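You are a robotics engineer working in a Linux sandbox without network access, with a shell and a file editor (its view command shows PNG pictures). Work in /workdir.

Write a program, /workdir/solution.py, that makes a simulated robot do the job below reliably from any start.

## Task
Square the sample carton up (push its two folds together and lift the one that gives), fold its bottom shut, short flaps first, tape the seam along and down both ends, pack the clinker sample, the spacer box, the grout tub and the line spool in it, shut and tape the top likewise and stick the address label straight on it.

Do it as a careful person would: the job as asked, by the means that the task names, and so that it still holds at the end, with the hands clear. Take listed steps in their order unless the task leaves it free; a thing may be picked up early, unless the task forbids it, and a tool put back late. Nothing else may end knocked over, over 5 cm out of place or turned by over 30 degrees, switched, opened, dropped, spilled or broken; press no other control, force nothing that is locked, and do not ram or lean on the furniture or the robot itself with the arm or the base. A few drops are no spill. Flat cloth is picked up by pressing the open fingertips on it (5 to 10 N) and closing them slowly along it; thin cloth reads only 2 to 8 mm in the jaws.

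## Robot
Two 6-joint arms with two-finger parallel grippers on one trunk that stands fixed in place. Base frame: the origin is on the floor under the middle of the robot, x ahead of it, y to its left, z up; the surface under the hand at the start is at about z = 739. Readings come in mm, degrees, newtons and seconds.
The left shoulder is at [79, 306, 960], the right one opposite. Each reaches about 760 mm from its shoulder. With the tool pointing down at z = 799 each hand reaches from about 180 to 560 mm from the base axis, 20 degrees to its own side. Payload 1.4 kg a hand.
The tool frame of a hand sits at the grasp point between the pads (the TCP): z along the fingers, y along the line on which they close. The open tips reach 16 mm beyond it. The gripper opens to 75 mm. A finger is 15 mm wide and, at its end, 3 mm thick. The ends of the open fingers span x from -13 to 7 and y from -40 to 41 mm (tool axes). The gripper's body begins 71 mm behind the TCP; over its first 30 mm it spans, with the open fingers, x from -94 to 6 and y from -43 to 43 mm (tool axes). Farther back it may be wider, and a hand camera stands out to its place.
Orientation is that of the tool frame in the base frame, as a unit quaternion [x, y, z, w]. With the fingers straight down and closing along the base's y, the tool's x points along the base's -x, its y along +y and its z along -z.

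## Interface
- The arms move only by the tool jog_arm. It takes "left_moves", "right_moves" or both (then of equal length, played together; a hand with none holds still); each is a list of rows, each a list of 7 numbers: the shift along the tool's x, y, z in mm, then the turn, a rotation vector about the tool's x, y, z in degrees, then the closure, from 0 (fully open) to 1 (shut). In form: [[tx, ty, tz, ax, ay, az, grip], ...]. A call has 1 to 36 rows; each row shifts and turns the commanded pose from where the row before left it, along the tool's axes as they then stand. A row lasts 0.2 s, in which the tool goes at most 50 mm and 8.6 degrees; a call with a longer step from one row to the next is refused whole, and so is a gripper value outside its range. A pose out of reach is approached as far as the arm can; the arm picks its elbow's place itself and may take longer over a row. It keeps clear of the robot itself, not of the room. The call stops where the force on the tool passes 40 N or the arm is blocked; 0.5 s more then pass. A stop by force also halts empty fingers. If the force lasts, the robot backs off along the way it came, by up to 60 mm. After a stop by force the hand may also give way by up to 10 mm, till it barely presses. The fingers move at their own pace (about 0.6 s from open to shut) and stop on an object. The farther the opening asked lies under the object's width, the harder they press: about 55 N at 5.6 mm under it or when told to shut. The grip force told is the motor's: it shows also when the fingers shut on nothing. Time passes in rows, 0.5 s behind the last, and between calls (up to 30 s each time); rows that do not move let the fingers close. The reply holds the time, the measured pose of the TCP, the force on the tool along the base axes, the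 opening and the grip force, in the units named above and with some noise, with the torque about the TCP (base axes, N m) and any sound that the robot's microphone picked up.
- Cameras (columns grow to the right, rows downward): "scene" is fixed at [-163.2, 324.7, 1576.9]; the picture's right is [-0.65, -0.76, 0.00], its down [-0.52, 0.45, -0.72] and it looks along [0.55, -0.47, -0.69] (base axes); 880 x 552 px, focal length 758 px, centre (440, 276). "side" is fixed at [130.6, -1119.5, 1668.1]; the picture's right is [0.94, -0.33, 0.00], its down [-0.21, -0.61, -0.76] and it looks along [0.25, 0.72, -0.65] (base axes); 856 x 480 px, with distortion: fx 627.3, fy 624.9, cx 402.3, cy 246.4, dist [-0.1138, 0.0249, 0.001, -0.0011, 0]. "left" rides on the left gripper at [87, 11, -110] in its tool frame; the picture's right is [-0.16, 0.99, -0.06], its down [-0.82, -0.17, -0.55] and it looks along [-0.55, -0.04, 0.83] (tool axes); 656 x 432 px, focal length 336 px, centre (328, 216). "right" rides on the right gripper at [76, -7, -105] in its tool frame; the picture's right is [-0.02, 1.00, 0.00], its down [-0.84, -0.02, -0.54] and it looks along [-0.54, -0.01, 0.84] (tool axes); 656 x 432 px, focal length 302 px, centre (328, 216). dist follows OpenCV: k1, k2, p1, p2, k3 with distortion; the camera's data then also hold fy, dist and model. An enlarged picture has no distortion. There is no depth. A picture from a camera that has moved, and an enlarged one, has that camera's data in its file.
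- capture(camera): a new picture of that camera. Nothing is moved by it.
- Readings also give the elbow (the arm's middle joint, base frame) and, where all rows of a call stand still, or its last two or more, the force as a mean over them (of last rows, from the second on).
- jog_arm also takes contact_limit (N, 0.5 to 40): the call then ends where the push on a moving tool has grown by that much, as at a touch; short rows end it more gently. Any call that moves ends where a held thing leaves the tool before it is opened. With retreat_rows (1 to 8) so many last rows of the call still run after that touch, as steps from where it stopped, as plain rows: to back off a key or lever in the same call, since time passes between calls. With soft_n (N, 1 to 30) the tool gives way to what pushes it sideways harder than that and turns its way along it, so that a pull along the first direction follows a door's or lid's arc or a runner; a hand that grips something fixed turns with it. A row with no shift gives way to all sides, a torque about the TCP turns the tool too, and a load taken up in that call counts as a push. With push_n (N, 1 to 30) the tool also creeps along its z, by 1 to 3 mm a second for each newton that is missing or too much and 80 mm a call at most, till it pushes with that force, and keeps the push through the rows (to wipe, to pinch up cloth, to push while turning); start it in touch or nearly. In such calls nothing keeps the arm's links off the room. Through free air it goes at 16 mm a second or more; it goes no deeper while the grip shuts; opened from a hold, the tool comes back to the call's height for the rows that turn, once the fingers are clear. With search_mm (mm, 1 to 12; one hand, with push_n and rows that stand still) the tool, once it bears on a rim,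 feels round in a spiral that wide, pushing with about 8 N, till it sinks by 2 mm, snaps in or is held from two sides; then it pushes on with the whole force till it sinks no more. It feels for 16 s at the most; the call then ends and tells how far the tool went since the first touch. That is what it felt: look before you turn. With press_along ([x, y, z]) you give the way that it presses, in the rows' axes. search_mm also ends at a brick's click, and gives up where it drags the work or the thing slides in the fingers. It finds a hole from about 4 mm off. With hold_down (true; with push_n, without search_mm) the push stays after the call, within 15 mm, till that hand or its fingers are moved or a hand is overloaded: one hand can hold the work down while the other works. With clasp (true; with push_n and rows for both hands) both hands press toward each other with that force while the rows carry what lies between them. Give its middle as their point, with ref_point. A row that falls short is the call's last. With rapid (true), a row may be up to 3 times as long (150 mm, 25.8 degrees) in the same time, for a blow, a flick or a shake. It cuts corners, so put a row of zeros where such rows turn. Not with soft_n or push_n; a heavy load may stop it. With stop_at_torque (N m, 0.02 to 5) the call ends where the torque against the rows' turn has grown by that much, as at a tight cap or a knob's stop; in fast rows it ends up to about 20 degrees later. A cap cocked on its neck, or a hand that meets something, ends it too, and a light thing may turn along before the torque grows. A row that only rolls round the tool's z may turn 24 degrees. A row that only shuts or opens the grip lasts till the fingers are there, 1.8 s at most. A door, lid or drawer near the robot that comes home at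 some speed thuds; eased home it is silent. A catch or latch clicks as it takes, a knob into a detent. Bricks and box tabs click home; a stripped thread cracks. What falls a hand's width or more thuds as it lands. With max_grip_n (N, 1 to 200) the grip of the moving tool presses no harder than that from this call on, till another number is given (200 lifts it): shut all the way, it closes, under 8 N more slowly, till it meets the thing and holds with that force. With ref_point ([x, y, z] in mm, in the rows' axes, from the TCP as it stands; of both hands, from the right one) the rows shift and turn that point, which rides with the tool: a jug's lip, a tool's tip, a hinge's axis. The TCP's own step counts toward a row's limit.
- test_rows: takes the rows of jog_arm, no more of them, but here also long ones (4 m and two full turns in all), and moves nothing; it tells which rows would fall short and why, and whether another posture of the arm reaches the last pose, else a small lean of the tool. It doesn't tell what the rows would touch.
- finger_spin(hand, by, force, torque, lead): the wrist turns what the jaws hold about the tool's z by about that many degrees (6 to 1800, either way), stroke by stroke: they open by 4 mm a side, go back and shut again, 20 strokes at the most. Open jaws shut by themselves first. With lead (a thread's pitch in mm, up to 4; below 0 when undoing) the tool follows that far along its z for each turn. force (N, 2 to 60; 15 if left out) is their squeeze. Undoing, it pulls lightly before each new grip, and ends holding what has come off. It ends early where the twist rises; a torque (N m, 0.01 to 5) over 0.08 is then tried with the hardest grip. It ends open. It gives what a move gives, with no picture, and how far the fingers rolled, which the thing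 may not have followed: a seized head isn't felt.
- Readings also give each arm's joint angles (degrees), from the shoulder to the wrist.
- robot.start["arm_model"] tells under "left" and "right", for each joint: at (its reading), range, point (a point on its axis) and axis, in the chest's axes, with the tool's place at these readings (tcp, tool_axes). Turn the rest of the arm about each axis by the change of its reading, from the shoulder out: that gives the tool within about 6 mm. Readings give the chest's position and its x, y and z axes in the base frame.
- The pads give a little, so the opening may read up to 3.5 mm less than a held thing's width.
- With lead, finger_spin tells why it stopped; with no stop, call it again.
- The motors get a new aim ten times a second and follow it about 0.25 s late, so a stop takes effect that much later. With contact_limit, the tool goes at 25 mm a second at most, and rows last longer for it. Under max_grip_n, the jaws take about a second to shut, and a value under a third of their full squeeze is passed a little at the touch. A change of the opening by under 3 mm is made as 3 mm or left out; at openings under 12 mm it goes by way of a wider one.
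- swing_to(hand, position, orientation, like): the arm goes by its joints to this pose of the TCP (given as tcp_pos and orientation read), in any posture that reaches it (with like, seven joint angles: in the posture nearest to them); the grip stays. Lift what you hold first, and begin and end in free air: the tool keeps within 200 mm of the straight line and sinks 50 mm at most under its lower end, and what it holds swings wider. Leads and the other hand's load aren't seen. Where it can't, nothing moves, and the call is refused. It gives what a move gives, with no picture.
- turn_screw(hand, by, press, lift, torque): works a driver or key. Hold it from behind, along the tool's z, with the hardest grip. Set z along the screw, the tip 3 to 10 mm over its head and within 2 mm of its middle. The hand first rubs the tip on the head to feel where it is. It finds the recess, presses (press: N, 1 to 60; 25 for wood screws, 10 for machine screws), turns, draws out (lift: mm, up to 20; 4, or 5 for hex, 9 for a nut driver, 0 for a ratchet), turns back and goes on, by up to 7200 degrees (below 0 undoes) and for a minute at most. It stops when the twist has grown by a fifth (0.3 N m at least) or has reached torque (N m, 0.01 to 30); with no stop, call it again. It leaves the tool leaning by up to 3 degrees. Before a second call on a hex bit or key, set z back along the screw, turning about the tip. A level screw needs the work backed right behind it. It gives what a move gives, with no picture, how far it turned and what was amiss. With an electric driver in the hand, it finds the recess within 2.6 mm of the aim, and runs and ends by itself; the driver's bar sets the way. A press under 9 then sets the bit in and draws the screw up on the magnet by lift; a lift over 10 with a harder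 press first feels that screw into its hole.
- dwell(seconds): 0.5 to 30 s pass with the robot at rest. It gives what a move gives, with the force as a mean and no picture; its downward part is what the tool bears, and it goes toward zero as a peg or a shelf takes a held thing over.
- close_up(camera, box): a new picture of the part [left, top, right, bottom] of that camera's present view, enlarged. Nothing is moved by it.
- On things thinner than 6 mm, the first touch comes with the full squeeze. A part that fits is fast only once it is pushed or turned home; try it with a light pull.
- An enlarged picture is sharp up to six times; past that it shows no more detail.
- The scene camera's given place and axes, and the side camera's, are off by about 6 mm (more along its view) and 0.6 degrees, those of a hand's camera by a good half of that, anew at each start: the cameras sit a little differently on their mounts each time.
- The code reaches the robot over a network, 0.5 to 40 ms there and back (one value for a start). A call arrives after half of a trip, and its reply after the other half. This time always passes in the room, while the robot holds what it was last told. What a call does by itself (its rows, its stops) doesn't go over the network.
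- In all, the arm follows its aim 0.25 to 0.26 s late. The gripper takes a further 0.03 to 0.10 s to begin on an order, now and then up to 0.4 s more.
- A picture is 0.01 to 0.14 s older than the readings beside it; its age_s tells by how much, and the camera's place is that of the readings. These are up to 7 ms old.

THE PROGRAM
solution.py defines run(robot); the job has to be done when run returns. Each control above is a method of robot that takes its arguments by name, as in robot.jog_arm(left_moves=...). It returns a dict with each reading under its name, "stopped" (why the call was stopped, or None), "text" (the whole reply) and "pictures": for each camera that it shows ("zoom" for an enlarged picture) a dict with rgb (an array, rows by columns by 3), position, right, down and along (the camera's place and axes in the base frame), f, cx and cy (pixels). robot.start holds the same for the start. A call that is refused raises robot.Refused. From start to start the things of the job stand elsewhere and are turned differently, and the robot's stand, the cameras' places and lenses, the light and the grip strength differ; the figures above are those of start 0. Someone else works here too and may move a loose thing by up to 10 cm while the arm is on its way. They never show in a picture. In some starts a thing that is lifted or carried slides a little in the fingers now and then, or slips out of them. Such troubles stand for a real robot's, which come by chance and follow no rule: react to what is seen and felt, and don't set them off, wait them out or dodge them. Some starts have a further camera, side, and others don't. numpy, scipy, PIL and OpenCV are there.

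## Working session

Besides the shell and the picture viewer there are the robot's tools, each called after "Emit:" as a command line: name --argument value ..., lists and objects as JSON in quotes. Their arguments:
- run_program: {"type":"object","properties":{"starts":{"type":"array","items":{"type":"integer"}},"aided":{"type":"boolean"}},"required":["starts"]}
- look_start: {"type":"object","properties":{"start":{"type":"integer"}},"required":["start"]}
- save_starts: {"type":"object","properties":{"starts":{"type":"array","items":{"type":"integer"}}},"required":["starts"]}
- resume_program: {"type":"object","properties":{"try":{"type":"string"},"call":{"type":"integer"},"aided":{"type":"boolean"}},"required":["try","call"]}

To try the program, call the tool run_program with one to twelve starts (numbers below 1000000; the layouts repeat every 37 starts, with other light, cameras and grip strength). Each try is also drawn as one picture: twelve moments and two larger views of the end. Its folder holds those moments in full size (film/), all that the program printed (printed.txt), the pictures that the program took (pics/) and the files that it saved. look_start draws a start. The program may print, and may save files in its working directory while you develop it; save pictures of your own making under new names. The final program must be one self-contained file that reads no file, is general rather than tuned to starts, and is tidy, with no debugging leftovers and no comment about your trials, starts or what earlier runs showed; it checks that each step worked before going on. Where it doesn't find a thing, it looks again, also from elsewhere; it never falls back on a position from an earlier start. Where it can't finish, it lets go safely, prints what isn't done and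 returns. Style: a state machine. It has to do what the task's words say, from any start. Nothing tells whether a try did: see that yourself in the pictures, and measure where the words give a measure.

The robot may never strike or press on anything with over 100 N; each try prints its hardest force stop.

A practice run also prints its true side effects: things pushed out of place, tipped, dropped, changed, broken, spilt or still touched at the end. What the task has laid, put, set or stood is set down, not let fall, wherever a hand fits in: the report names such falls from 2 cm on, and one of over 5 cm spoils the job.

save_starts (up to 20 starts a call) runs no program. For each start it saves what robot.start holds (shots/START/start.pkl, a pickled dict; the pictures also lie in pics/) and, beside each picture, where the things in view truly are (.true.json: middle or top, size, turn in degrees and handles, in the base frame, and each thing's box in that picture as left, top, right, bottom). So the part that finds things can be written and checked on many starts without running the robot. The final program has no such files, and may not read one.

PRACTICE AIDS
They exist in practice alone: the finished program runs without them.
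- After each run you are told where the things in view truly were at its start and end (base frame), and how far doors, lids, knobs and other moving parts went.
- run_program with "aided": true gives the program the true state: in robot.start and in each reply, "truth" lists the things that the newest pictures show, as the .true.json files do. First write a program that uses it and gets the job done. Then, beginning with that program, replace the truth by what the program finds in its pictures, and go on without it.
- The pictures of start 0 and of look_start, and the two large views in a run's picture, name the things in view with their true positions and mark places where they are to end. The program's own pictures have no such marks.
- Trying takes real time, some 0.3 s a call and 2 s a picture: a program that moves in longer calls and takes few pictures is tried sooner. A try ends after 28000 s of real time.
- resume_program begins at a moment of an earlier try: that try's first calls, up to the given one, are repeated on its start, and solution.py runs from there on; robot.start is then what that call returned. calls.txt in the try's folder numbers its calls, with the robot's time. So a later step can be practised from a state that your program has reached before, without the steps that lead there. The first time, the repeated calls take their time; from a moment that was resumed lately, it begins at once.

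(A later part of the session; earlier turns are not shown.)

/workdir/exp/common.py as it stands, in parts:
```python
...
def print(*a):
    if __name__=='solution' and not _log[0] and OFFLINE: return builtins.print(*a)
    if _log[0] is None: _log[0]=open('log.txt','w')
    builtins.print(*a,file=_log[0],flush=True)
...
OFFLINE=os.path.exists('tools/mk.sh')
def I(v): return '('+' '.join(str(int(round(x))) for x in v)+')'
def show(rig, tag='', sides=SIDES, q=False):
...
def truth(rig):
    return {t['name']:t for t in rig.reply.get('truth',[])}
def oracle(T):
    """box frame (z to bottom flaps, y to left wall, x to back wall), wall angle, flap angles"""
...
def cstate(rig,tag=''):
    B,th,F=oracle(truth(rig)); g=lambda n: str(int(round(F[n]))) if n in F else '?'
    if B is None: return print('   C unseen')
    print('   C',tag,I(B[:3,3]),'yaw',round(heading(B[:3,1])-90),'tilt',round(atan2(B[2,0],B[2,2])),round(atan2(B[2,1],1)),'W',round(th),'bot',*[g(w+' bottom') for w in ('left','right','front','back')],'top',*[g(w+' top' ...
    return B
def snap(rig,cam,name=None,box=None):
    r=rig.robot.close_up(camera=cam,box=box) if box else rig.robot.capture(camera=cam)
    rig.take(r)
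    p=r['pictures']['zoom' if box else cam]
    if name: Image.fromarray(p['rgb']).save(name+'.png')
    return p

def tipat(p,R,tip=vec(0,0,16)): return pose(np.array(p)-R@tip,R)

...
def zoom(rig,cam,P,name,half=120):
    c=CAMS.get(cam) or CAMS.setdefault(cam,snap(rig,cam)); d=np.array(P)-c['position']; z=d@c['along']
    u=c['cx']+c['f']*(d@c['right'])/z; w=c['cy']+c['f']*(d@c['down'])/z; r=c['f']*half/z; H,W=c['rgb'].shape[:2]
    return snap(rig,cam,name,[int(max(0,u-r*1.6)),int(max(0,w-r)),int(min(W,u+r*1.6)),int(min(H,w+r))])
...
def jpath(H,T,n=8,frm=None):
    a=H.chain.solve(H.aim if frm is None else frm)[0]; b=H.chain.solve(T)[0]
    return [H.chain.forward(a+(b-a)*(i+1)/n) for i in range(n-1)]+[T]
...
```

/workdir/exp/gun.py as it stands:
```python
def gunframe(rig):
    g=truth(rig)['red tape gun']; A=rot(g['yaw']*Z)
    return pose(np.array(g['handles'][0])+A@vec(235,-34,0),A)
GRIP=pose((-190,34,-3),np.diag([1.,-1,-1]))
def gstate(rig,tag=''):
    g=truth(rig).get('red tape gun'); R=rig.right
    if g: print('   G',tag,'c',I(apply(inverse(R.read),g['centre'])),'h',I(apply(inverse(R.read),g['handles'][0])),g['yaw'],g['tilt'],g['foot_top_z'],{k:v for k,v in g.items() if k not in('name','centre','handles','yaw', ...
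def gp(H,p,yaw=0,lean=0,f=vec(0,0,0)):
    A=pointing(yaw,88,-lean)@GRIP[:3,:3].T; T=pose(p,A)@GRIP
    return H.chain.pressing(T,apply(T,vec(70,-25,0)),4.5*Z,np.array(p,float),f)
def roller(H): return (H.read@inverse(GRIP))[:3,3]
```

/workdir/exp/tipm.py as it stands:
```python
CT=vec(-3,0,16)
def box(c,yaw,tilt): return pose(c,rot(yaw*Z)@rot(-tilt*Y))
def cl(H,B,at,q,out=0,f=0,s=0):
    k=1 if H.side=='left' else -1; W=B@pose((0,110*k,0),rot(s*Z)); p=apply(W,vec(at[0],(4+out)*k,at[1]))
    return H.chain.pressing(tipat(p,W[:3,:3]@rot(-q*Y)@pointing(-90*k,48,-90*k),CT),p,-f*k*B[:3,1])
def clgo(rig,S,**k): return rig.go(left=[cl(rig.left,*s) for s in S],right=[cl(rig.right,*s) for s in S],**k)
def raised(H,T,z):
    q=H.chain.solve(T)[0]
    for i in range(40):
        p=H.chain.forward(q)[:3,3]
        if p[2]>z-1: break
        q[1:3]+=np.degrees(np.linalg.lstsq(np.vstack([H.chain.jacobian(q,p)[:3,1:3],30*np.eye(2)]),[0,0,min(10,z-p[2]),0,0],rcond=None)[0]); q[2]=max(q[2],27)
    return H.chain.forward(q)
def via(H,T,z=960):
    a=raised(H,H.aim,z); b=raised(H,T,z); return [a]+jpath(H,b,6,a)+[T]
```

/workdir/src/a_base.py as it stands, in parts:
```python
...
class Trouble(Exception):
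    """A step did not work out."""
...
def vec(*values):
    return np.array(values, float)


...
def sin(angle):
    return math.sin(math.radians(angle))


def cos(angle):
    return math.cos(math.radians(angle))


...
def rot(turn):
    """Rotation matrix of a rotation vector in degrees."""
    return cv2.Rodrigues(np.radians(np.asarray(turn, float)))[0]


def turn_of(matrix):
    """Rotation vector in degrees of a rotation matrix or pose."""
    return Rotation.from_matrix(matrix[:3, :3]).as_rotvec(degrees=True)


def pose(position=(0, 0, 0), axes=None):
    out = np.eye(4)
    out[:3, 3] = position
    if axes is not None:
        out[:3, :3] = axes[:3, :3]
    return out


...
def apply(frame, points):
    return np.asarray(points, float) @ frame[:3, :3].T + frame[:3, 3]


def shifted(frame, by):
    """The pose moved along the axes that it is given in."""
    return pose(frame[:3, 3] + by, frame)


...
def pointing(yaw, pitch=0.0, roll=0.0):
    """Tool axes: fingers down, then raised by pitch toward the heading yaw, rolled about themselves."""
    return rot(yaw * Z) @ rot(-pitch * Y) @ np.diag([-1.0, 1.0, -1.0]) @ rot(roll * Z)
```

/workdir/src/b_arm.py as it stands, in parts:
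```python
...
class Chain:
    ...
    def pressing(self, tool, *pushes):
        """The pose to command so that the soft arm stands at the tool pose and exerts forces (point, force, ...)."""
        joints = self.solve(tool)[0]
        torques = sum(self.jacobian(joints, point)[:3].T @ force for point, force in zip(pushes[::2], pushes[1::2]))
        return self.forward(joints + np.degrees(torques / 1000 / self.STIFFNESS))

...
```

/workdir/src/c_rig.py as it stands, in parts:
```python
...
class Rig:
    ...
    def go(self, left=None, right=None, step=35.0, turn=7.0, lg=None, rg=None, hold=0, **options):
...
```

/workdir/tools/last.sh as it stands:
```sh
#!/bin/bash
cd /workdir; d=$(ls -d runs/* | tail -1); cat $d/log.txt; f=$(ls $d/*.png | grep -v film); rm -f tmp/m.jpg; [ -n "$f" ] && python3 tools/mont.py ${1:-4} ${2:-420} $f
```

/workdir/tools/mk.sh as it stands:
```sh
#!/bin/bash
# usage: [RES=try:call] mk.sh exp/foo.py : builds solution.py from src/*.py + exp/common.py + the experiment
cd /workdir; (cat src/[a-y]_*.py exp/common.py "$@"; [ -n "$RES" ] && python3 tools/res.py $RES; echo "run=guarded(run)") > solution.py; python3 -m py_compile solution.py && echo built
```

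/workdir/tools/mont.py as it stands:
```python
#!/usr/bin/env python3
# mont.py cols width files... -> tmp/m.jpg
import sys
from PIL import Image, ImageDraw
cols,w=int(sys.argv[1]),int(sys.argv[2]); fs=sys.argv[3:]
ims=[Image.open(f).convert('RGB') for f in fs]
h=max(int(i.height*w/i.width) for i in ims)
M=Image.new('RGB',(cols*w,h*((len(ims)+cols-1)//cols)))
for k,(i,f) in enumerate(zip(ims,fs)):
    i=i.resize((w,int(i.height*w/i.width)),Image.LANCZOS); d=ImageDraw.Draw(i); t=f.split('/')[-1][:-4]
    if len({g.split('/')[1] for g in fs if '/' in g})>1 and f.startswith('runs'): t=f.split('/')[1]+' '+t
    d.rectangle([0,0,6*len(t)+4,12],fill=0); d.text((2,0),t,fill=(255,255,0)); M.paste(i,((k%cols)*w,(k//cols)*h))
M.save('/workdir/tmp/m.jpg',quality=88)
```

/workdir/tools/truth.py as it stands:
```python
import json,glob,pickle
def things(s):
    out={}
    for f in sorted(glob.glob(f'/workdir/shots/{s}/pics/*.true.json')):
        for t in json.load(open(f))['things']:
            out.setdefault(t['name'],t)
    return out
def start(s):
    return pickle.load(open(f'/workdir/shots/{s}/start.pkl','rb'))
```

View /workdir/start0/pics/000_scene.png

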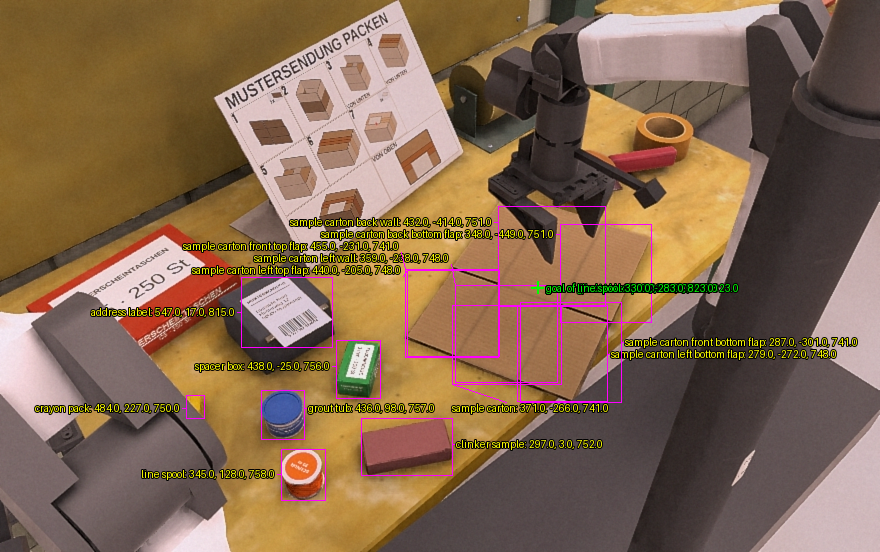

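```bash
cd /workdir && python3 tools/mont.py 4 440 runs/003_start1/z*.png runs/004_start35/v*.png
```

```text
(no output)
```

View /workdir/tmp/m.jpg

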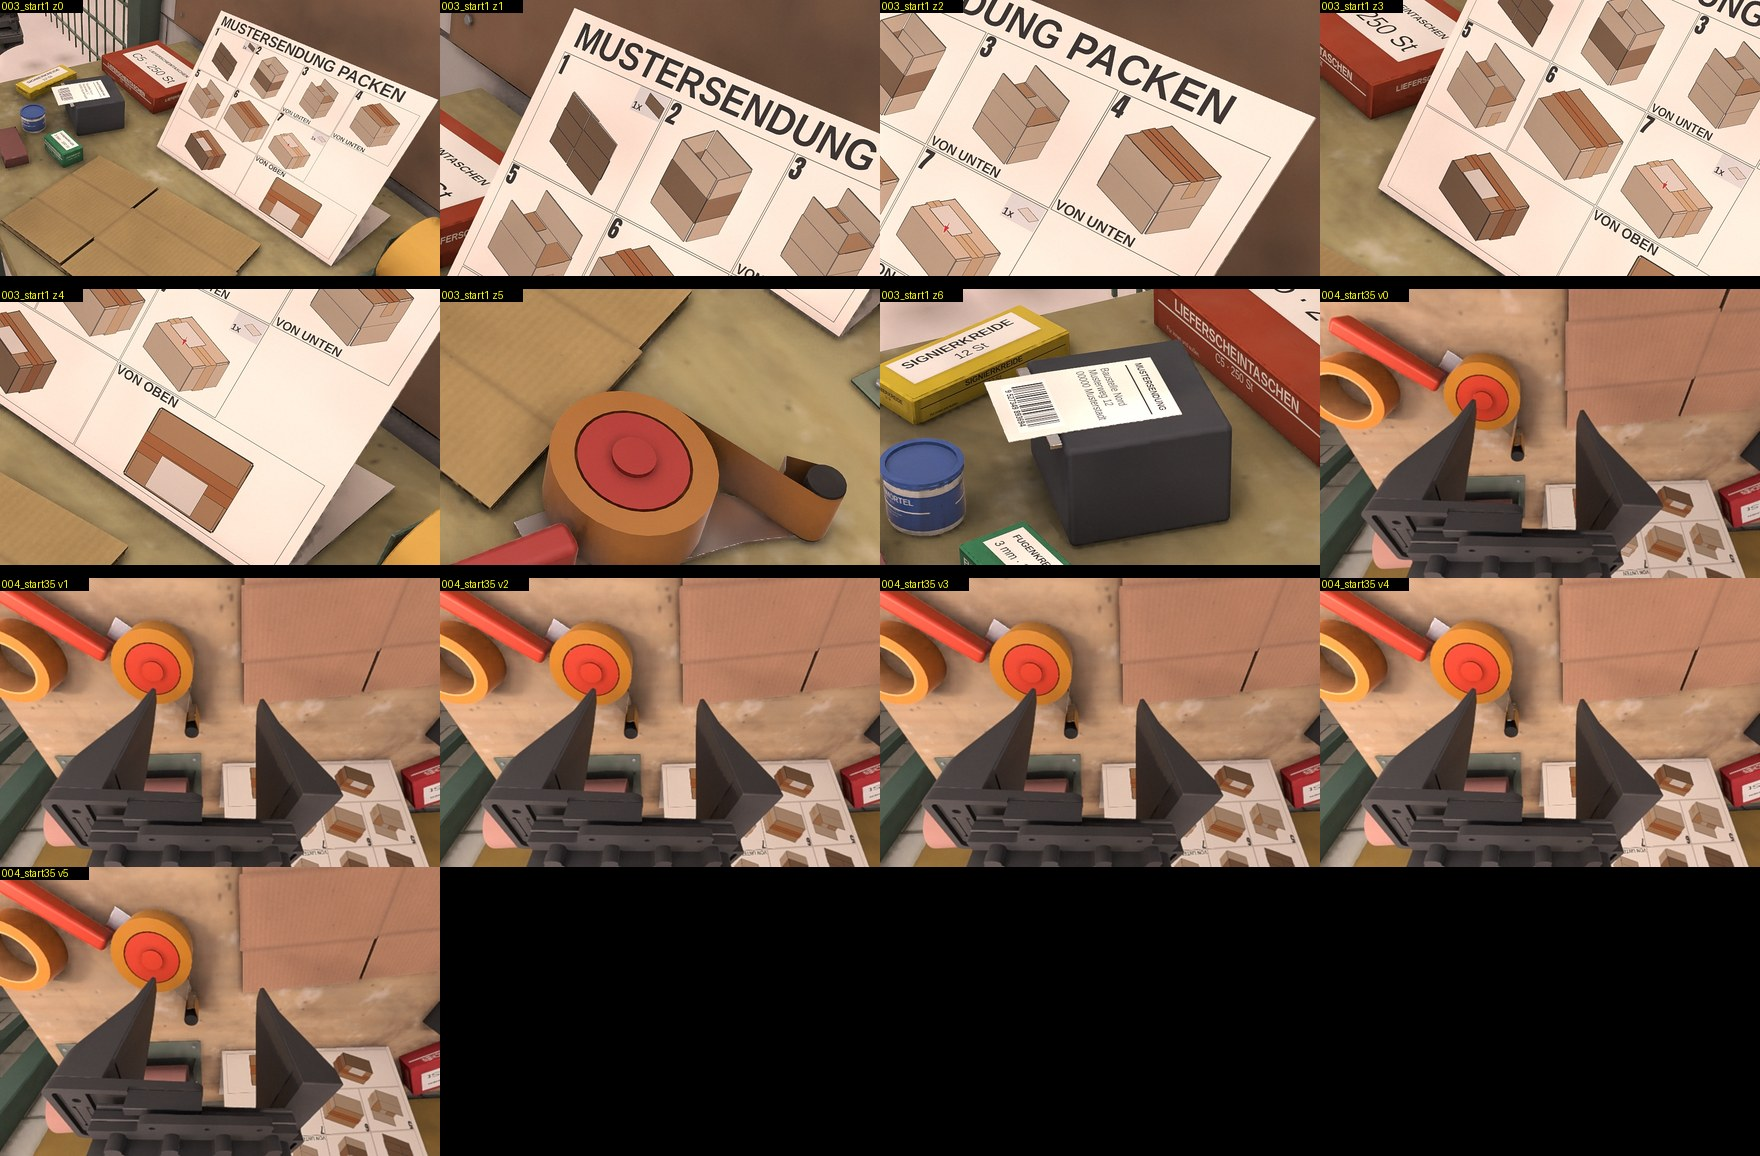

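View /workdir/runs/003_start1/z5.png

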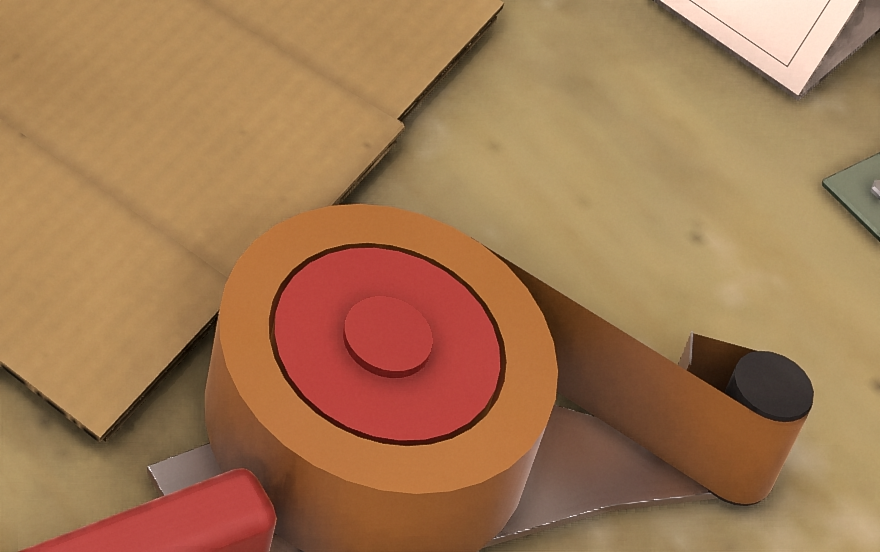

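```bash
cd /workdir && ls runs/019_start4 runs/020_start4 runs/021_start4 runs/018_start4; cat runs/020_start4/log.txt | head -40
```

```text
runs/018_start4:
at.png
calls.txt
film
film.png
hang.png
joints.txt
lift.png
log.txt
look.png
pics
printed.txt
s0.png
s1.png
s2.png
solution.py

runs/019_start4:
a.png
b.png
c1.png
c3.png
calls.txt
d.png
e.png
film
film.png
joints.txt
log.txt
pics
printed.txt
solution.py

runs/020_start4:
a0.png
a1.png
b0.png
b1.png
calls.txt
film
film.png
joints.txt
log.txt
pics
printed.txt
solution.py

runs/021_start4:
a0.png
b120.png
b150.png
c.png
calls.txt
film
film.png
joints.txt
log.txt
pics
printed.txt
solution.py
#17 above(482 -290 794) R(495 -322 984) e(-8 2 -39) a(2 8 0) F(-1 0 -4) w22
#18 press(474 -291 755) R(493 -323 944) e(25 -3 66) a(0 -14 0) F(-1 0 10) w22
   G  c (47 -13 -6) h (-47 -1 -9) 112.0 89 [741.0, 1055.0] {}
#20 draw(478 -270 755) R(495 -299 945) e(30 -6 71) a(1 -15 -2) F(1 -2 9) w22
#21 draw(478 -213 754) R(495 -240 945) e(33 -1 77) a(4 -16 -2) F(0 -1 10) w22
#22 lift(483 -202 790) R(497 -233 980) e(-6 -2 -45) a(-1 8 0) F(0 0 -5) w22
#25 above(486 -291 795) R(478 -210 970) e(-3 -2 -36) a(0 7 0) F(0 0 -3) w22
#26 press(479 -290 760) R(474 -210 935) e(20 2 59) a(-1 -13 0) F(-1 0 9) w22
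   G  c (48 -16 -7) h (-46 -3 -9) -81.0 90 [743.0, 1068.0] {}
#28 draw(479 -270 760) R(476 -187 934) e(19 -4 55) a(-1 -11 -1) F(0 -1 8) w22
#29 draw(477 -213 760) R(475 -128 933) e(15 -3 48) a(0 -9 -1) F(0 -1 7) w22
#30 lift(482 -205 791) R(475 -121 965) e(-5 -5 -35) a(-3 6 0) F(0 0 -5) w22
```

```bash
cd /workdir && cat > exp/e14.py <<'E'
def run(robot):
    rig=Rig(robot); R=rig.right; L=rig.left
    snap(rig,'side'); B=cstate(rig)
    if OFFLINE: B=box((450,-125,866),-12,0)
    def sp(H,a,F=0*X,r=56):
        k=1 if H is L else -1; W=B@pose((0,110*k,46.5)); p=apply(W,(0,k*(-r*sin(a)+4*cos(a)),r*cos(a)+4*sin(a)))
        t=np.interp(a,(0,60,120),(55,55,40))
        return H.chain.pressing(tipat(p,W[:3,:3]@pointing(-90*k,t,0),vec(-13+min(20,max(0,a)/3),0,16)),p,F)
    rig.go(left=via(L,sp(L,-25),1040),right=via(R,sp(R,-25),1040),lg=.25,rg=.25)
    def to(f,A):
        for a in A:
            n=lambda k: B[:3,:3]@vec(0,-k*cos(a),-sin(a))*min(5.5,a/3)
            rig.go(left=f(L,a,n(1)),right=f(R,a,n(-1)),step=8,hold=3); B2,th,F=oracle(truth(rig)); g=lambda n:F.get(n+' bottom',np.nan)
            print(a,'W',round(th),'flaps',np.array([g(n) for n in ('left','right','front','back')]),I(L.force@B[:3,:3]),I(R.force@B[:3,:3]),I((B2[:3,3]-B[:3,3])@B[:3,:3]))
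            if abs(th-90)>25 and not OFFLINE: raise Trouble('shear')
    to(sp,(0,20,40,60)); zoom(rig,'side',B[:3,3]+60*Z,'a',130); snap(rig,'left','al'); snap(rig,'right','ar'); snap(rig,'side'); to(sp,(80,95,110,125,140,140)); zoom(rig,'side',B[:3,3]+60*Z,'b',130); show(rig)
    A=(120,90,70,50,30); rig.go(left=[sp(L,a) for a in A],right=[sp(R,a) for a in A],step=15); show(rig); cstate(rig)
E
RES=29:100 tools/mk.sh exp/sq.py exp/tipm.py exp/e14.py && python3 tools/dry.py 29:100 | grep -v flaps
```

```text
built
dry ok
```

Emit:
resume_program --try "029_start4" --call 100 --aided true

```text
start 4: the program ran to its end; ended at 173 s after 7 calls; force stops 0; side effects: sample carton left bottom is still touched; sample carton right bottom is still touched; picture: runs/031_start4/film.png
truly, at the start (base frame, mm): sample carton middle [358.0, -124.0, 737.0], turned -82.0 degrees; clinker sample middle [323.0, 127.0, 747.0], turned -91.0 degrees; sample carton inside top [314.0, -130.0, 818.0], turned -82.0 degrees; spacer box middle [471.0, 233.0, 753.0], turned 93.0 degrees; grout tub middle [590.0, 248.0, 753.0], turned -60.0 degrees; line spool middle [436.0, 146.0, 752.0], turned -93.0 degrees; address label middle [537.0, 104.0, 810.0], turned -95.0 degrees; sample carton left bottom flap middle [268.0, -107.0, 743.0], turned to 0.0 degrees (shut 90.0, open 0.0); sample carton left wall middle [354.0, -94.0, 743.0], turned to 2.0 degrees (shut 90.0, open 0.0); sample carton front bottom flap middle [268.0, -137.0, 737.0], turned to 0.0 degrees (shut 90.0, open 0.0); sample carton left top flap middle [441.0, -82.0, 743.0], turned to 0.0 degrees (shut 90.0, open 0.0); sample carton front top flap middle [449.0, -112.0, 737.0], turned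 to 0.0 degrees (shut 90.0, open 0.0); sample carton back bottom flap middle [290.0, -295.0, 746.0], turned to 0.0 degrees (shut 90.0, open 0.0); sample carton back wall middle [380.0, -283.0, 746.0], turned to 178.0 degrees (shut 90.0, open 0.0); sample carton right bottom flap middle [298.0, -325.0, 739.0], turned to -0.0 degrees (shut 90.0, open 0.0); sample carton right wall middle [385.0, -313.0, 739.0], turned to 2.0 degrees (shut 90.0, open 0.0)
truly, at the end (base frame, mm): sample carton middle [366.0, -127.0, 866.0], turned -56.0 degrees; clinker sample middle [323.0, 127.0, 747.0], turned -91.0 degrees; spacer box middle [471.0, 233.0, 753.0], turned 93.0 degrees; grout tub middle [590.0, 248.0, 753.0], turned -60.0 degrees; line spool middle [428.0, 117.0, 761.0], turned -54.0 degrees; address label middle [537.0, 105.0, 810.0], turned -96.0 degrees; sample carton left bottom flap middle [386.0, -38.0, 954.0], turned to 4.0 degrees (shut 90.0, open 0.0); sample carton right bottom flap middle [509.0, -219.0, 954.0], turned to 4.0 degrees (shut 90.0, open 0.0); sample carton front bottom flap middle [365.0, -127.0, 958.0], turned to -1.0 degrees (shut 90.0, open 0.0); sample carton back bottom flap middle [530.0, -130.0, 958.0], turned to -1.0 degrees (shut 90.0, open 0.0); sample carton left wall middle [386.0, -35.0, 866.0], turned to 53.9 degrees (shut 90.0, open 0.0); sample carton right wall middle [509.0, -221.0, 866.0], turned to 53.9 degrees (shut 90.0, open 0.0); sample carton back wall middle [529.0, -130.0, 866.0], turned to 126.1 degrees (shut 90.0, open 0.0); sample carton left top flap middle [386.0, -36.0, 779.0], turned to 0.2 degrees (shut 90.0, open 0.0); sample carton right top flap middle [509.0, -221.0, 779.0], turned to 0.3 degrees (shut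 90.0, open 0.0); sample carton front top flap middle [367.0, -126.0, 775.0], turned to 1.2 degrees (shut 90.0, open 0.0)
truly, parts that move: sample carton left bottom flap turns from 90 (shut) to 0 (open) degrees: 0 at the start, 0 to 4 on the way, 4 at the end; sample carton left wall turns from 90 (shut) to 0 (open) degrees: 2 at the start, 2 to 85.6 on the way, 53.9 at the end; sample carton front bottom flap turns from 90 (shut) to 0 (open) degrees: 0 at the start, -1 to 1.2 on the way, -1 at the end; sample carton left top flap turns from 90 (shut) to 0 (open) degrees: 0 at the start, 0 to 0.2 on the way, 0.2 at the end; sample carton front top flap turns from 90 (shut) to 0 (open) degrees: 0 at the start, 0 to 1.2 on the way, 1.2 at the end; sample carton back bottom flap turns from 90 (shut) to 0 (open) degrees: 0 at the start, -1 to 1.4 on the way, -1 at the end; sample carton back wall turns from 90 (shut) to 0 (open) degrees: 178 at the start, 94.4 to 178 on the way, 126.1 at the end; sample carton right bottom flap turns from 90 (shut) to 0 (open) degrees: -0 at the start, -0.5 to 4 on the way, 4 at the end
```

```bash
cd /workdir && tools/last.sh 2 600
```

```text
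   C  (450 -125 867) yaw -12 tilt 0 0 W 86 bot 0 0 1 1 top ? ? ? ?
0 W 86 flaps [ 0.  -0.5  1.2  1.4] (0 0 0) (0 0 0) (0 0 0)
20 W 54 flaps [ 4.  4. -1. -1.] (-3 1 -1) (1 -1 0) (-2 -4 0)
    try: f(robot)
         ~^^^^^^^
  File "solution.py", line 451, in run
    to(sp,(0,20,40,60)); zoom(rig,'side',B[:3,3]+60*Z,'a',130); snap(rig,'left','al'); snap(rig,'right','ar'); snap(rig,'side'); to(sp,(80,95,110,125,140,140)); zoom(rig,'side',B[:3,3]+60*Z,'b',130); show(rig)
    ~~^^^^^^^^^^^^^^^^^
  File "solution.py", line 450, in to
    if abs(th-90)>25 and not OFFLINE: raise Trouble('shear')
                                      ^^^^^^^^^^^^^^^^^^^^^^
<run_path>.Trouble: shear
```

View /workdir/tmp/m.jpg

```text
The path /workdir/tmp/m.jpg does not exist. Please provide a valid path.
```

```bash
cd /workdir && ls runs/031_start4/film; python3 tools/mont.py 3 560 $(ls runs/031_start4/film/*.png | sed -n '6p;8p;9p;10p;11p;12p')
```

```text
00_163s.png
01_163s.png
02_163s.png
03_173s.png
04_173s.png
05_173s.png
06_173s.png
07_173s.png
08_173s.png
09_173s.png
10_173s.png
11_173s.png
```

View /workdir/runs/031_start4/film.png

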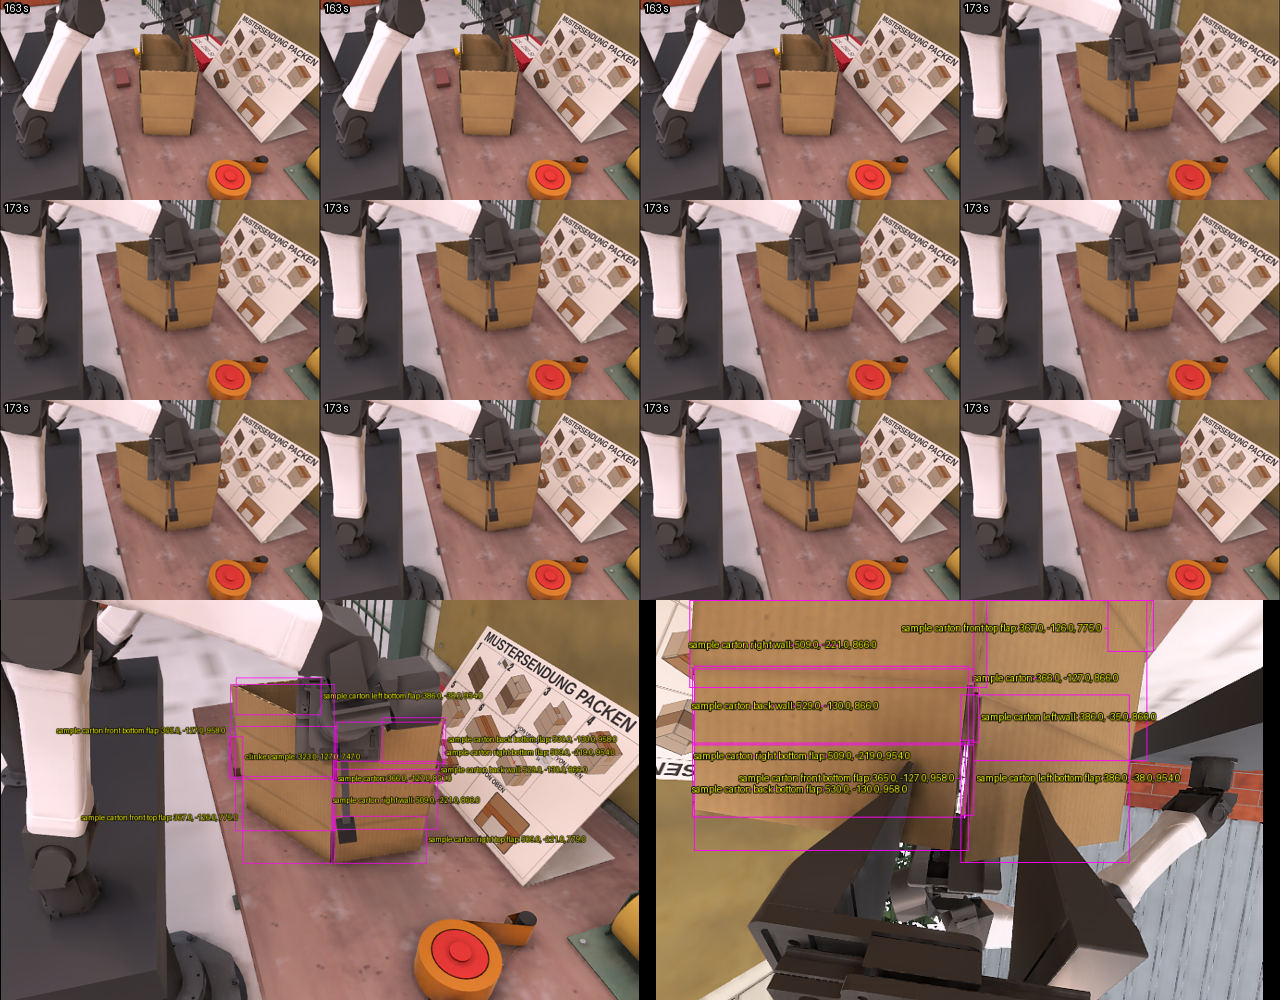

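```bash
cd /workdir
cat > exp/e15.py <<'E'
def flapframe(B,k,a): return B@pose((0,112*k,46.5),rot(a*k*X))
def run(robot):
    rig=Rig(robot); R=rig.right; L=rig.left
    snap(rig,'side'); B=cstate(rig)
    if OFFLINE: B=box((450,-125,866),-12,0)
    def rep(t):
        B2,th,F=oracle(truth(rig)); g=lambda n:F.get(n+' bottom',np.nan)
        print(rig.robot._n+CALL0-1,t,'W',round(th),'flaps',np.array([g(n) for n in ('left','right','front','back')]),I(R.force@B[:3,:3]),'w',R.width,I((B2[:3,3]-B[:3,3])@B[:3,:3]),I(turn_of(B[:3,:3].T@B2[:3,:3])))
    rig.go(left=via(L,pose((330,300,950),pointing(0,20,0)),960))
    for k,P,x in ((-1,15,-15),(1,25,8)):
        def tp(a,t,r=52,w=0,f=0):
            p=apply(flapframe(B,k,a),(x,2*k*(w>0),r)); A=B[:3,:3]@rot(t*k*X)@pointing(0,P,0)
            return R.chain.pressing(tipat(p,A,vec(-3,k*w/2,16)),p,-f*Z)
        rig.go(right=[tp(0,0,105)],rg=0); rig.go(right=tp(0,0),step=15,hold=2); rep('at'); snap(rig,'right',f'at{k}'); snap(rig,'side')
        rig.go(rg=1,hold=2); rep('pinch')
        rig.go(right=[tp(a,a,f=3) for a in (10,25,40,55)],step=8,turn=5,hold=2); rep('55'); zoom(rig,'side',B[:3,3]+60*Z,f'a{k}',160)
        rig.go(right=tp(60,50,w=60,f=4),rg=.2,step=12,hold=2); rep('open')
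        rig.go(right=[tp(70,30,w=60,f=5),tp(85,0,w=60,f=6)],step=8,hold=2); rep('85')
        for a in (100,115,130): rig.go(right=tp(a,0,w=60,f=6),step=8,hold=4); rep(a)
        zoom(rig,'side',B[:3,3]+60*Z,f'b{k}',160)
        rig.go(right=[tp(90,0,w=60),tp(30,0,115,w=60)],step=15); rep('free')
        if not OFFLINE: B=cstate(rig)
E
RES=29:100 tools/mk.sh exp/sq.py exp/tipm.py exp/e15.py && python3 tools/dry.py 29:100 2>&1 | grep -v flaps | tail -5
```

```text
built
    rig.go(right=[tp(a,a,f=3) for a in (10,25,40,55)],step=8,turn=5,hold=2); rep('55'); zoom(rig,'side',B[:3,3]+60*Z,f'a{k}',160)
    ~~~~~~^^^^^^^^^^^^^^^^^^^^^^^^^^^^^^^^^^^^^^^^^^^^^^^^^^^^^^^^^^^^^^^^^
  File "/workdir/solution.py", line 270, in go
    raise Trouble(f"the {s} hand cannot reach {tool[:3, 3].round()} {joints.round()} {spare:.1f}")
solution.Trouble: the right hand cannot reach [ 414. -188.  957.] [ 29.  40.  61.  90. 125.  40.] -2.4
```

```bash
cd /workdir && sed -i 's/((-1,15,-15),(1,25,8))/((-1,27,10),(1,27,10))/' exp/e15.py && RES=29:100 tools/mk.sh exp/sq.py exp/tipm.py exp/e15.py && python3 tools/dry.py 29:100 2>&1 | grep -v flaps | tail -3
```

```text
built
  File "/workdir/solution.py", line 270, in go
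    raise Trouble(f"the {s} hand cannot reach {tool[:3, 3].round()} {joints.round()} {spare:.1f}")
solution.Trouble: the right hand cannot reach [ 436. -181.  941.] [ 34.  48.  59.  90. 141.  42.] -1.9
```

```bash
cd /workdir && python3 - <<'E'
s=open('exp/e15.py').read()
s=s.replace("rep('pinch')\n","rep('pinch')\n        if k<0: B=box((440,-180,866),28,0); rig.go(right=tp(0,0),step=10,turn=4,hold=2); rep('moved')\n").replace("((-1,27,10),(1,27,10))","((-1,20,-3),(1,20,-3))")
open('exp/e15.py','w').write(s)
E
RES=29:100 tools/mk.sh exp/sq.py exp/tipm.py exp/e15.py && python3 tools/dry.py 29:100 2>&1 | grep -v flaps | tail -3
```

```text
built
dry ok
```

Emit:
resume_program --try "029_start4" --call 100 --aided true

```text
start 4: the program ran to its end; ended at 214 s after 54 calls; force stops 0; side effects: none; picture: runs/032_start4/film.png
truly, at the start (base frame, mm): sample carton middle [358.0, -124.0, 737.0], turned -82.0 degrees; clinker sample middle [323.0, 127.0, 747.0], turned -91.0 degrees; sample carton inside top [314.0, -130.0, 818.0], turned -82.0 degrees; spacer box middle [471.0, 233.0, 753.0], turned 93.0 degrees; grout tub middle [590.0, 248.0, 753.0], turned -60.0 degrees; line spool middle [436.0, 146.0, 752.0], turned -93.0 degrees; address label middle [537.0, 104.0, 810.0], turned -95.0 degrees; sample carton left bottom flap middle [268.0, -107.0, 743.0], turned to 0.0 degrees (shut 90.0, open 0.0); sample carton left wall middle [354.0, -94.0, 743.0], turned to 2.0 degrees (shut 90.0, open 0.0); sample carton front bottom flap middle [268.0, -137.0, 737.0], turned to 0.0 degrees (shut 90.0, open 0.0); sample carton left top flap middle [441.0, -82.0, 743.0], turned to 0.0 degrees (shut 90.0, open 0.0); sample carton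 front top flap middle [449.0, -112.0, 737.0], turned to 0.0 degrees (shut 90.0, open 0.0); sample carton back bottom flap middle [290.0, -295.0, 746.0], turned to 0.0 degrees (shut 90.0, open 0.0); sample carton back wall middle [380.0, -283.0, 746.0], turned to 178.0 degrees (shut 90.0, open 0.0); sample carton right bottom flap middle [298.0, -325.0, 739.0], turned to -0.0 degrees (shut 90.0, open 0.0); sample carton right wall middle [385.0, -313.0, 739.0], turned to 2.0 degrees (shut 90.0, open 0.0)
truly, at the end (base frame, mm): sample carton middle [360.0, -208.0, 866.0], turned -63.0 degrees; clinker sample middle [323.0, 127.0, 747.0], turned -91.0 degrees; sample carton inside top [433.0, -172.0, 911.0], turned -63.0 degrees; spacer box middle [471.0, 233.0, 753.0], turned 93.0 degrees; grout tub middle [590.0, 248.0, 753.0], turned -60.0 degrees; line spool middle [428.0, 117.0, 761.0], turned -54.0 degrees; address label middle [537.0, 105.0, 810.0], turned -96.0 degrees; sample carton front bottom flap middle [360.0, -208.0, 958.0], turned to 0.5 degrees (shut 90.0, open 0.0); sample carton left bottom flap middle [400.0, -110.0, 925.0], turned to 73.0 degrees (shut 90.0, open 0.0); sample carton back bottom flap middle [508.0, -141.0, 958.0], turned to 1.1 degrees (shut 90.0, open 0.0); sample carton right bottom flap middle [468.0, -239.0, 925.0], turned to 73.0 degrees (shut 90.0, open 0.0); sample carton left wall middle [384.0, -74.0, 866.0], turned to 87.8 degrees (shut 90.0, open 0.0); sample carton back wall middle [509.0, -141.0, 866.0], turned to 92.2 degrees (shut 90.0, open 0.0); sample carton right wall middle [484.0, -274.0, 866.0], turned to 87.8 degrees (shut 90.0, open 0.0); sample carton front top flap middle [360.0, -208.0, 775.0], turned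 to 1.0 degrees (shut 90.0, open 0.0); crayon pack middle [492.0, 327.0, 746.0], turned 0.0 degrees
truly, parts that move: sample carton left bottom flap turns from 90 (shut) to 0 (open) degrees: 0 at the start, -0.6 to 130.7 on the way, 73 at the end; sample carton left wall turns from 90 (shut) to 0 (open) degrees: 2 at the start, 2 to 89.9 on the way, 87.8 at the end; sample carton front bottom flap turns from 90 (shut) to 0 (open) degrees: 0 at the start, 0 to 1.2 on the way, 0.5 at the end; sample carton left top flap turns from 90 (shut) to 0 (open) degrees: 0 at the start, 0 to 0.2 on the way, 0.2 at the end; sample carton front top flap turns from 90 (shut) to 0 (open) degrees: 0 at the start, 0 to 1.8 on the way, 1 at the end; sample carton back bottom flap turns from 90 (shut) to 0 (open) degrees: 0 at the start, 0 to 1.4 on the way, 1.1 at the end; sample carton back wall turns from 90 (shut) to 0 (open) degrees: 178 at the start, 90.1 to 178 on the way, 92.2 at the end; sample carton right bottom flap turns from 90 (shut) to 0 (open) degrees: -0 at the start, -0.5 to 132.8 on the way, 73 at the end
```

```bash
cd /workdir && tools/last.sh 3 480
```

```text
   C  (450 -125 867) yaw -12 tilt 0 0 W 86 bot 0 0 1 1 top ? ? ? ?
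107 at W 86 flaps [ 0.  -0.5  1.2  1.4] (2 1 0) w 75.0 (0 0 0) (0 0 0)
111 pinch W 86 flaps [0.  0.4 1.2 1.4] (0 0 0) w 2.6 (-2 -1 0) (0 0 1)
113 moved W 87 flaps [0.  0.2 1.2 1.4] (-1 1 0) w 2.6 (-1 2 1) (0 0 0)
115 55 W 88 flaps [ 0.  54.2  1.2  1.4] (1 2 4) w 2.6 (-3 5 1) (0 0 1)
119 open W 88 flaps [ 0.  46.3  1.1  1.3] (0 -3 6) w 60.4 (-4 6 0) (0 0 1)
121 85 W 88 flaps [ 0.  87.8  1.1  1.3] (0 0 5) w 60.4 (-4 7 0) (0 0 1)
123 100 W 88 flaps [  0.  104.5   1.1   1.3] (0 -1 6) w 60.4 (-4 7 0) (0 0 1)
125 115 W 88 flaps [  0.  123.5   1.1   1.3] (0 0 5) w 60.2 (-4 7 0) (0 0 1)
127 130 W 88 flaps [  0.  132.8   0.8   1.3] (0 1 6) w 60.2 (-5 4 0) (0 0 1)
130 free W 88 flaps [ 0.  73.1  0.8  1.3] (-1 1 -2) w 60.2 (-6 -3 0) (0 0 2)
   C  (436 -185 866) yaw 30 tilt 0 0 W 88 bot 0 73 1 1 top ? 0 1 ?
134 at W 88 flaps [ 0.  73.1  0.8  1.3] (1 0 0) w 75.0 (0 0 0) (0 0 0)
138 pinch W 88 flaps [-0.6 73.   0.8  1.3] (0 0 1) w 2.6 (0 0 0) (0 0 0)
140 55 W 90 flaps [53.4 73.   0.8  1.2] (-3 1 3) w 2.6 (3 -3 1) (0 0 -1)
143 open W 89 flaps [44.4 75.5  0.7  1.2] (0 3 7) w 59.8 (3 -7 0) (0 0 -1)
145 85 W 88 flaps [90.2 74.5  0.6  1.1] (2 0 6) w 59.8 (2 -10 0) (0 0 -1)
147 100 W 88 flaps [105.7  74.5   0.6   1.1] (0 1 6) w 59.8 (2 -10 0) (0 0 -1)
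149 115 W 88 flaps [128.   74.5   0.6   1.1] (0 0 5) w 59.7 (2 -10 0) (0 0 -1)
151 130 W 88 flaps [130.7  73.1   0.5   1.1] (0 -2 5) w 59.7 (1 0 0) (0 0 -2)
154 free W 88 flaps [73.  73.   0.5  1.1] (0 0 0) w 59.8 (4 10 0) (0 0 -3)
   C  (434 -174 866) yaw 27 tilt 0 0 W 88 bot 73 73 0 1 top ? ? 1 ?
```

View /workdir/tmp/m.jpg

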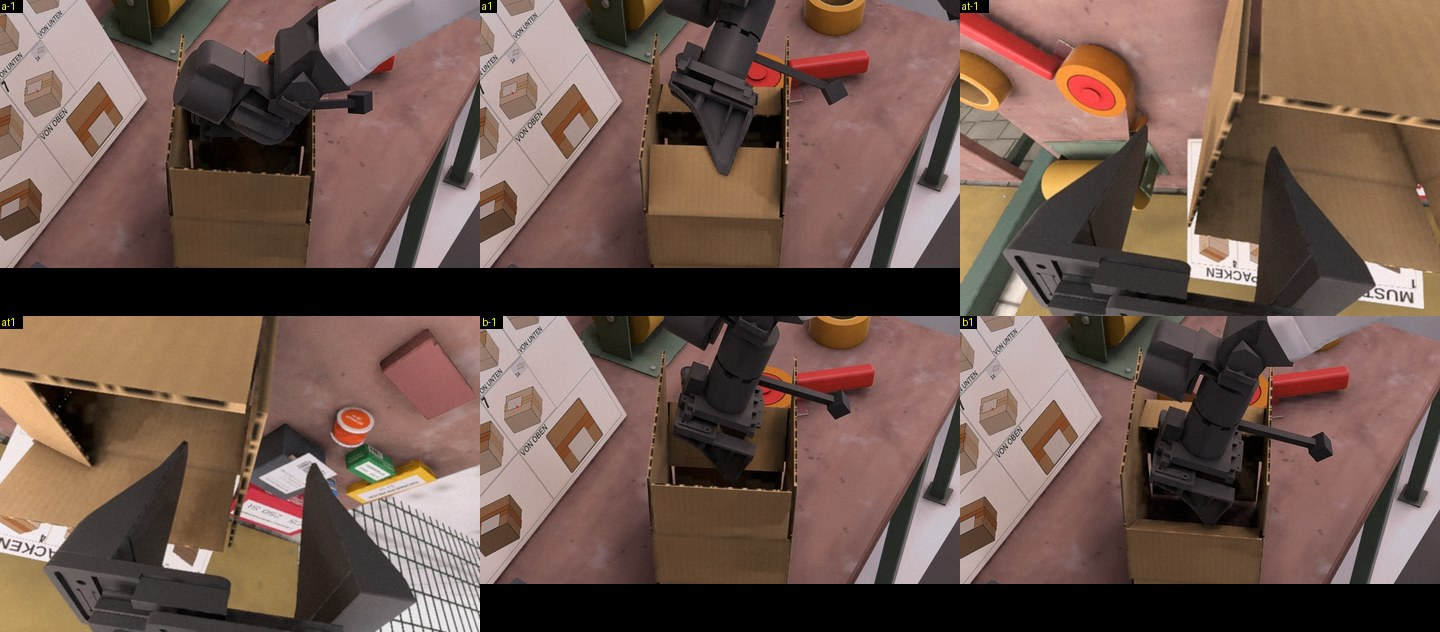

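```bash
cd /workdir
cat > exp/fl.py <<'E'
def flapframe(B,k,a): return B@pose((0,112*k,46.5),rot(a*k*X))
def longframe(B,k,a): return B@pose((82*k,0,50.5),rot(-a*k*Y))
def frep(rig,B,t,end='bottom',S='lr'):
    B2,th,F=oracle(truth(rig)); g=lambda n:F.get(n+' '+end,np.nan)
    if B2 is None: B2=B
    print(rig.robot._n+CALL0-1,t,'W',round(th),'flaps',*[round(g(n),0) for n in ('left','right','front','back')],*[f'{H.side[0]}F{I(H.force@B[:3,:3])} w{H.width:.0f}' for H in rig.hands.values() if H.side[0] in S],'d',I((B2[:3,3]-B[:3,3])@B[:3,:3]),I(turn_of(B[:3,:3].T@B2[:3,:3])))
    known=('left_','right_','chest','clock','stopped','text','truth','pictures','left joints allow','right joints allow')
    for k,v in rig.reply.items():
        if not k.startswith(known) and k!='arm_model' and 'clock' in rig.reply and 'taken' not in str(v) and 'times;' not in str(v): print('   >>',k,v)
def fork(L,B,y,z,f=0,P=40,x=0):
    p=apply(B,(x,y,54.5+z)); return L.chain.pressing(tipat(p,B[:3,:3]@pointing(-90,P,0),vec(7,0,16)),p,-f*Z)
E
cat > exp/e16.py <<'E'
def run(robot):
    rig=Rig(robot); R=rig.right; L=rig.left
    snap(rig,'side'); B=cstate(rig)
    if OFFLINE: B=box((434,-174,866),27,0)
    rep=lambda t: frep(rig,B,t,S='l')
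    rig.go(right=via(R,pose((400,-520,950),pointing(-30,30,0)),1040),rg=.2)
    for k in (1,-1):
        def tp(a,y=72,f=0):
            F=longframe(B,k,a); p=apply(F,(0,y,58)); return L.chain.pressing(tipat(p,F[:3,:3]@pointing(-90,60,0),CT),p,-f*Z)
        rig.go(left=via(L,shifted(tp(0),50*Z),1030),lg=0); rig.go(left=tp(0),step=15,hold=2); rep('at'); snap(rig,'left',f'at{k}'); snap(rig,'side')
        rig.go(lg=1,hold=2); rep('pinch')
        for A in ((0,10,20),(35,),(50,),(65,),(78,)): rig.go(left=[tp(a,f=4) for a in A],step=8,turn=5,hold=2); rep(A[-1])
        rig.go(left=L.aim,hold=8); zoom(rig,'side',B[:3,3]+60*Z,f'a{k}',160)
        rig.go(left=tp(50),step=12); rig.go(lg=.7,hold=1); rig.go(left=[tp(50,135)],step=15); rep('free')
        if not OFFLINE: B=cstate(rig)
    rig.go(left=[shifted(L.aim,60*Z),fork(L,B,0,90)],lg=0)
    for z,f in ((45,0),(25,10),(10,14),(0,18)): rig.go(left=fork(L,B,0,z,f),step=8,hold=2); rep(z)
    rig.go(lg=.35,hold=3); rep('narrow'); zoom(rig,'side',B[:3,3]+60*Z,'b',160); snap(rig,'left','c')
    snap(rig,'right'); G=gunframe(rig); T=G@GRIP
    rig.go(right=[shifted(T,100*Z)],rg=0.2); rig.go(right=T,step=15,hold=2)
    rig.go(rg=1,hold=3); rig.go(right=shifted(T,100*Z),step=12,hold=3); gstate(rig)
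    H=gp(R,apply(B,(0,-200,40)),27,-20)
    rig.go(right=jpath(R,H),step=20,turn=5,hold=3); show(rig,'hang','r',True); snap(rig,'right','hang'); gstate(rig); snap(rig,'left','d'); snap(rig,'side','s1')
E
RES=32:154 tools/mk.sh exp/sq.py exp/tipm.py exp/gun.py exp/fl.py exp/e16.py && python3 tools/dry.py 32:154 2>&1 | grep -v flaps | tail -5
```

```text
built
    rig.go(left=[shifted(L.aim,60*Z),fork(L,B,0,90)],lg=0)
    ~~~~~~^^^^^^^^^^^^^^^^^^^^^^^^^^^^^^^^^^^^^^^^^^^^^^^^
  File "/workdir/solution.py", line 270, in go
    raise Trouble(f"the {s} hand cannot reach {tool[:3, 3].round()} {joints.round()} {spare:.1f}")
solution.Trouble: the left hand cannot reach [ 419. -155. 1015.] [ 50.  59.  14.  68.  82. -10.] -12.0
```

```bash
cd /workdir && sed -i 's/f=0,P=40,x=0/f=0,P=48,x=0/' exp/fl.py && sed -i 's/fork(L,B,0,90)/fork(L,B,30,70)/; s/fork(L,B,0,z,f)/fork(L,B,30,z,f)/' exp/e16.py && RES=32:154 tools/mk.sh exp/sq.py exp/tipm.py exp/gun.py exp/fl.py exp/e16.py && python3 tools/dry.py 32:154 2>&1 | grep -v flaps | tail -3
```

```text
built
dry ok
```

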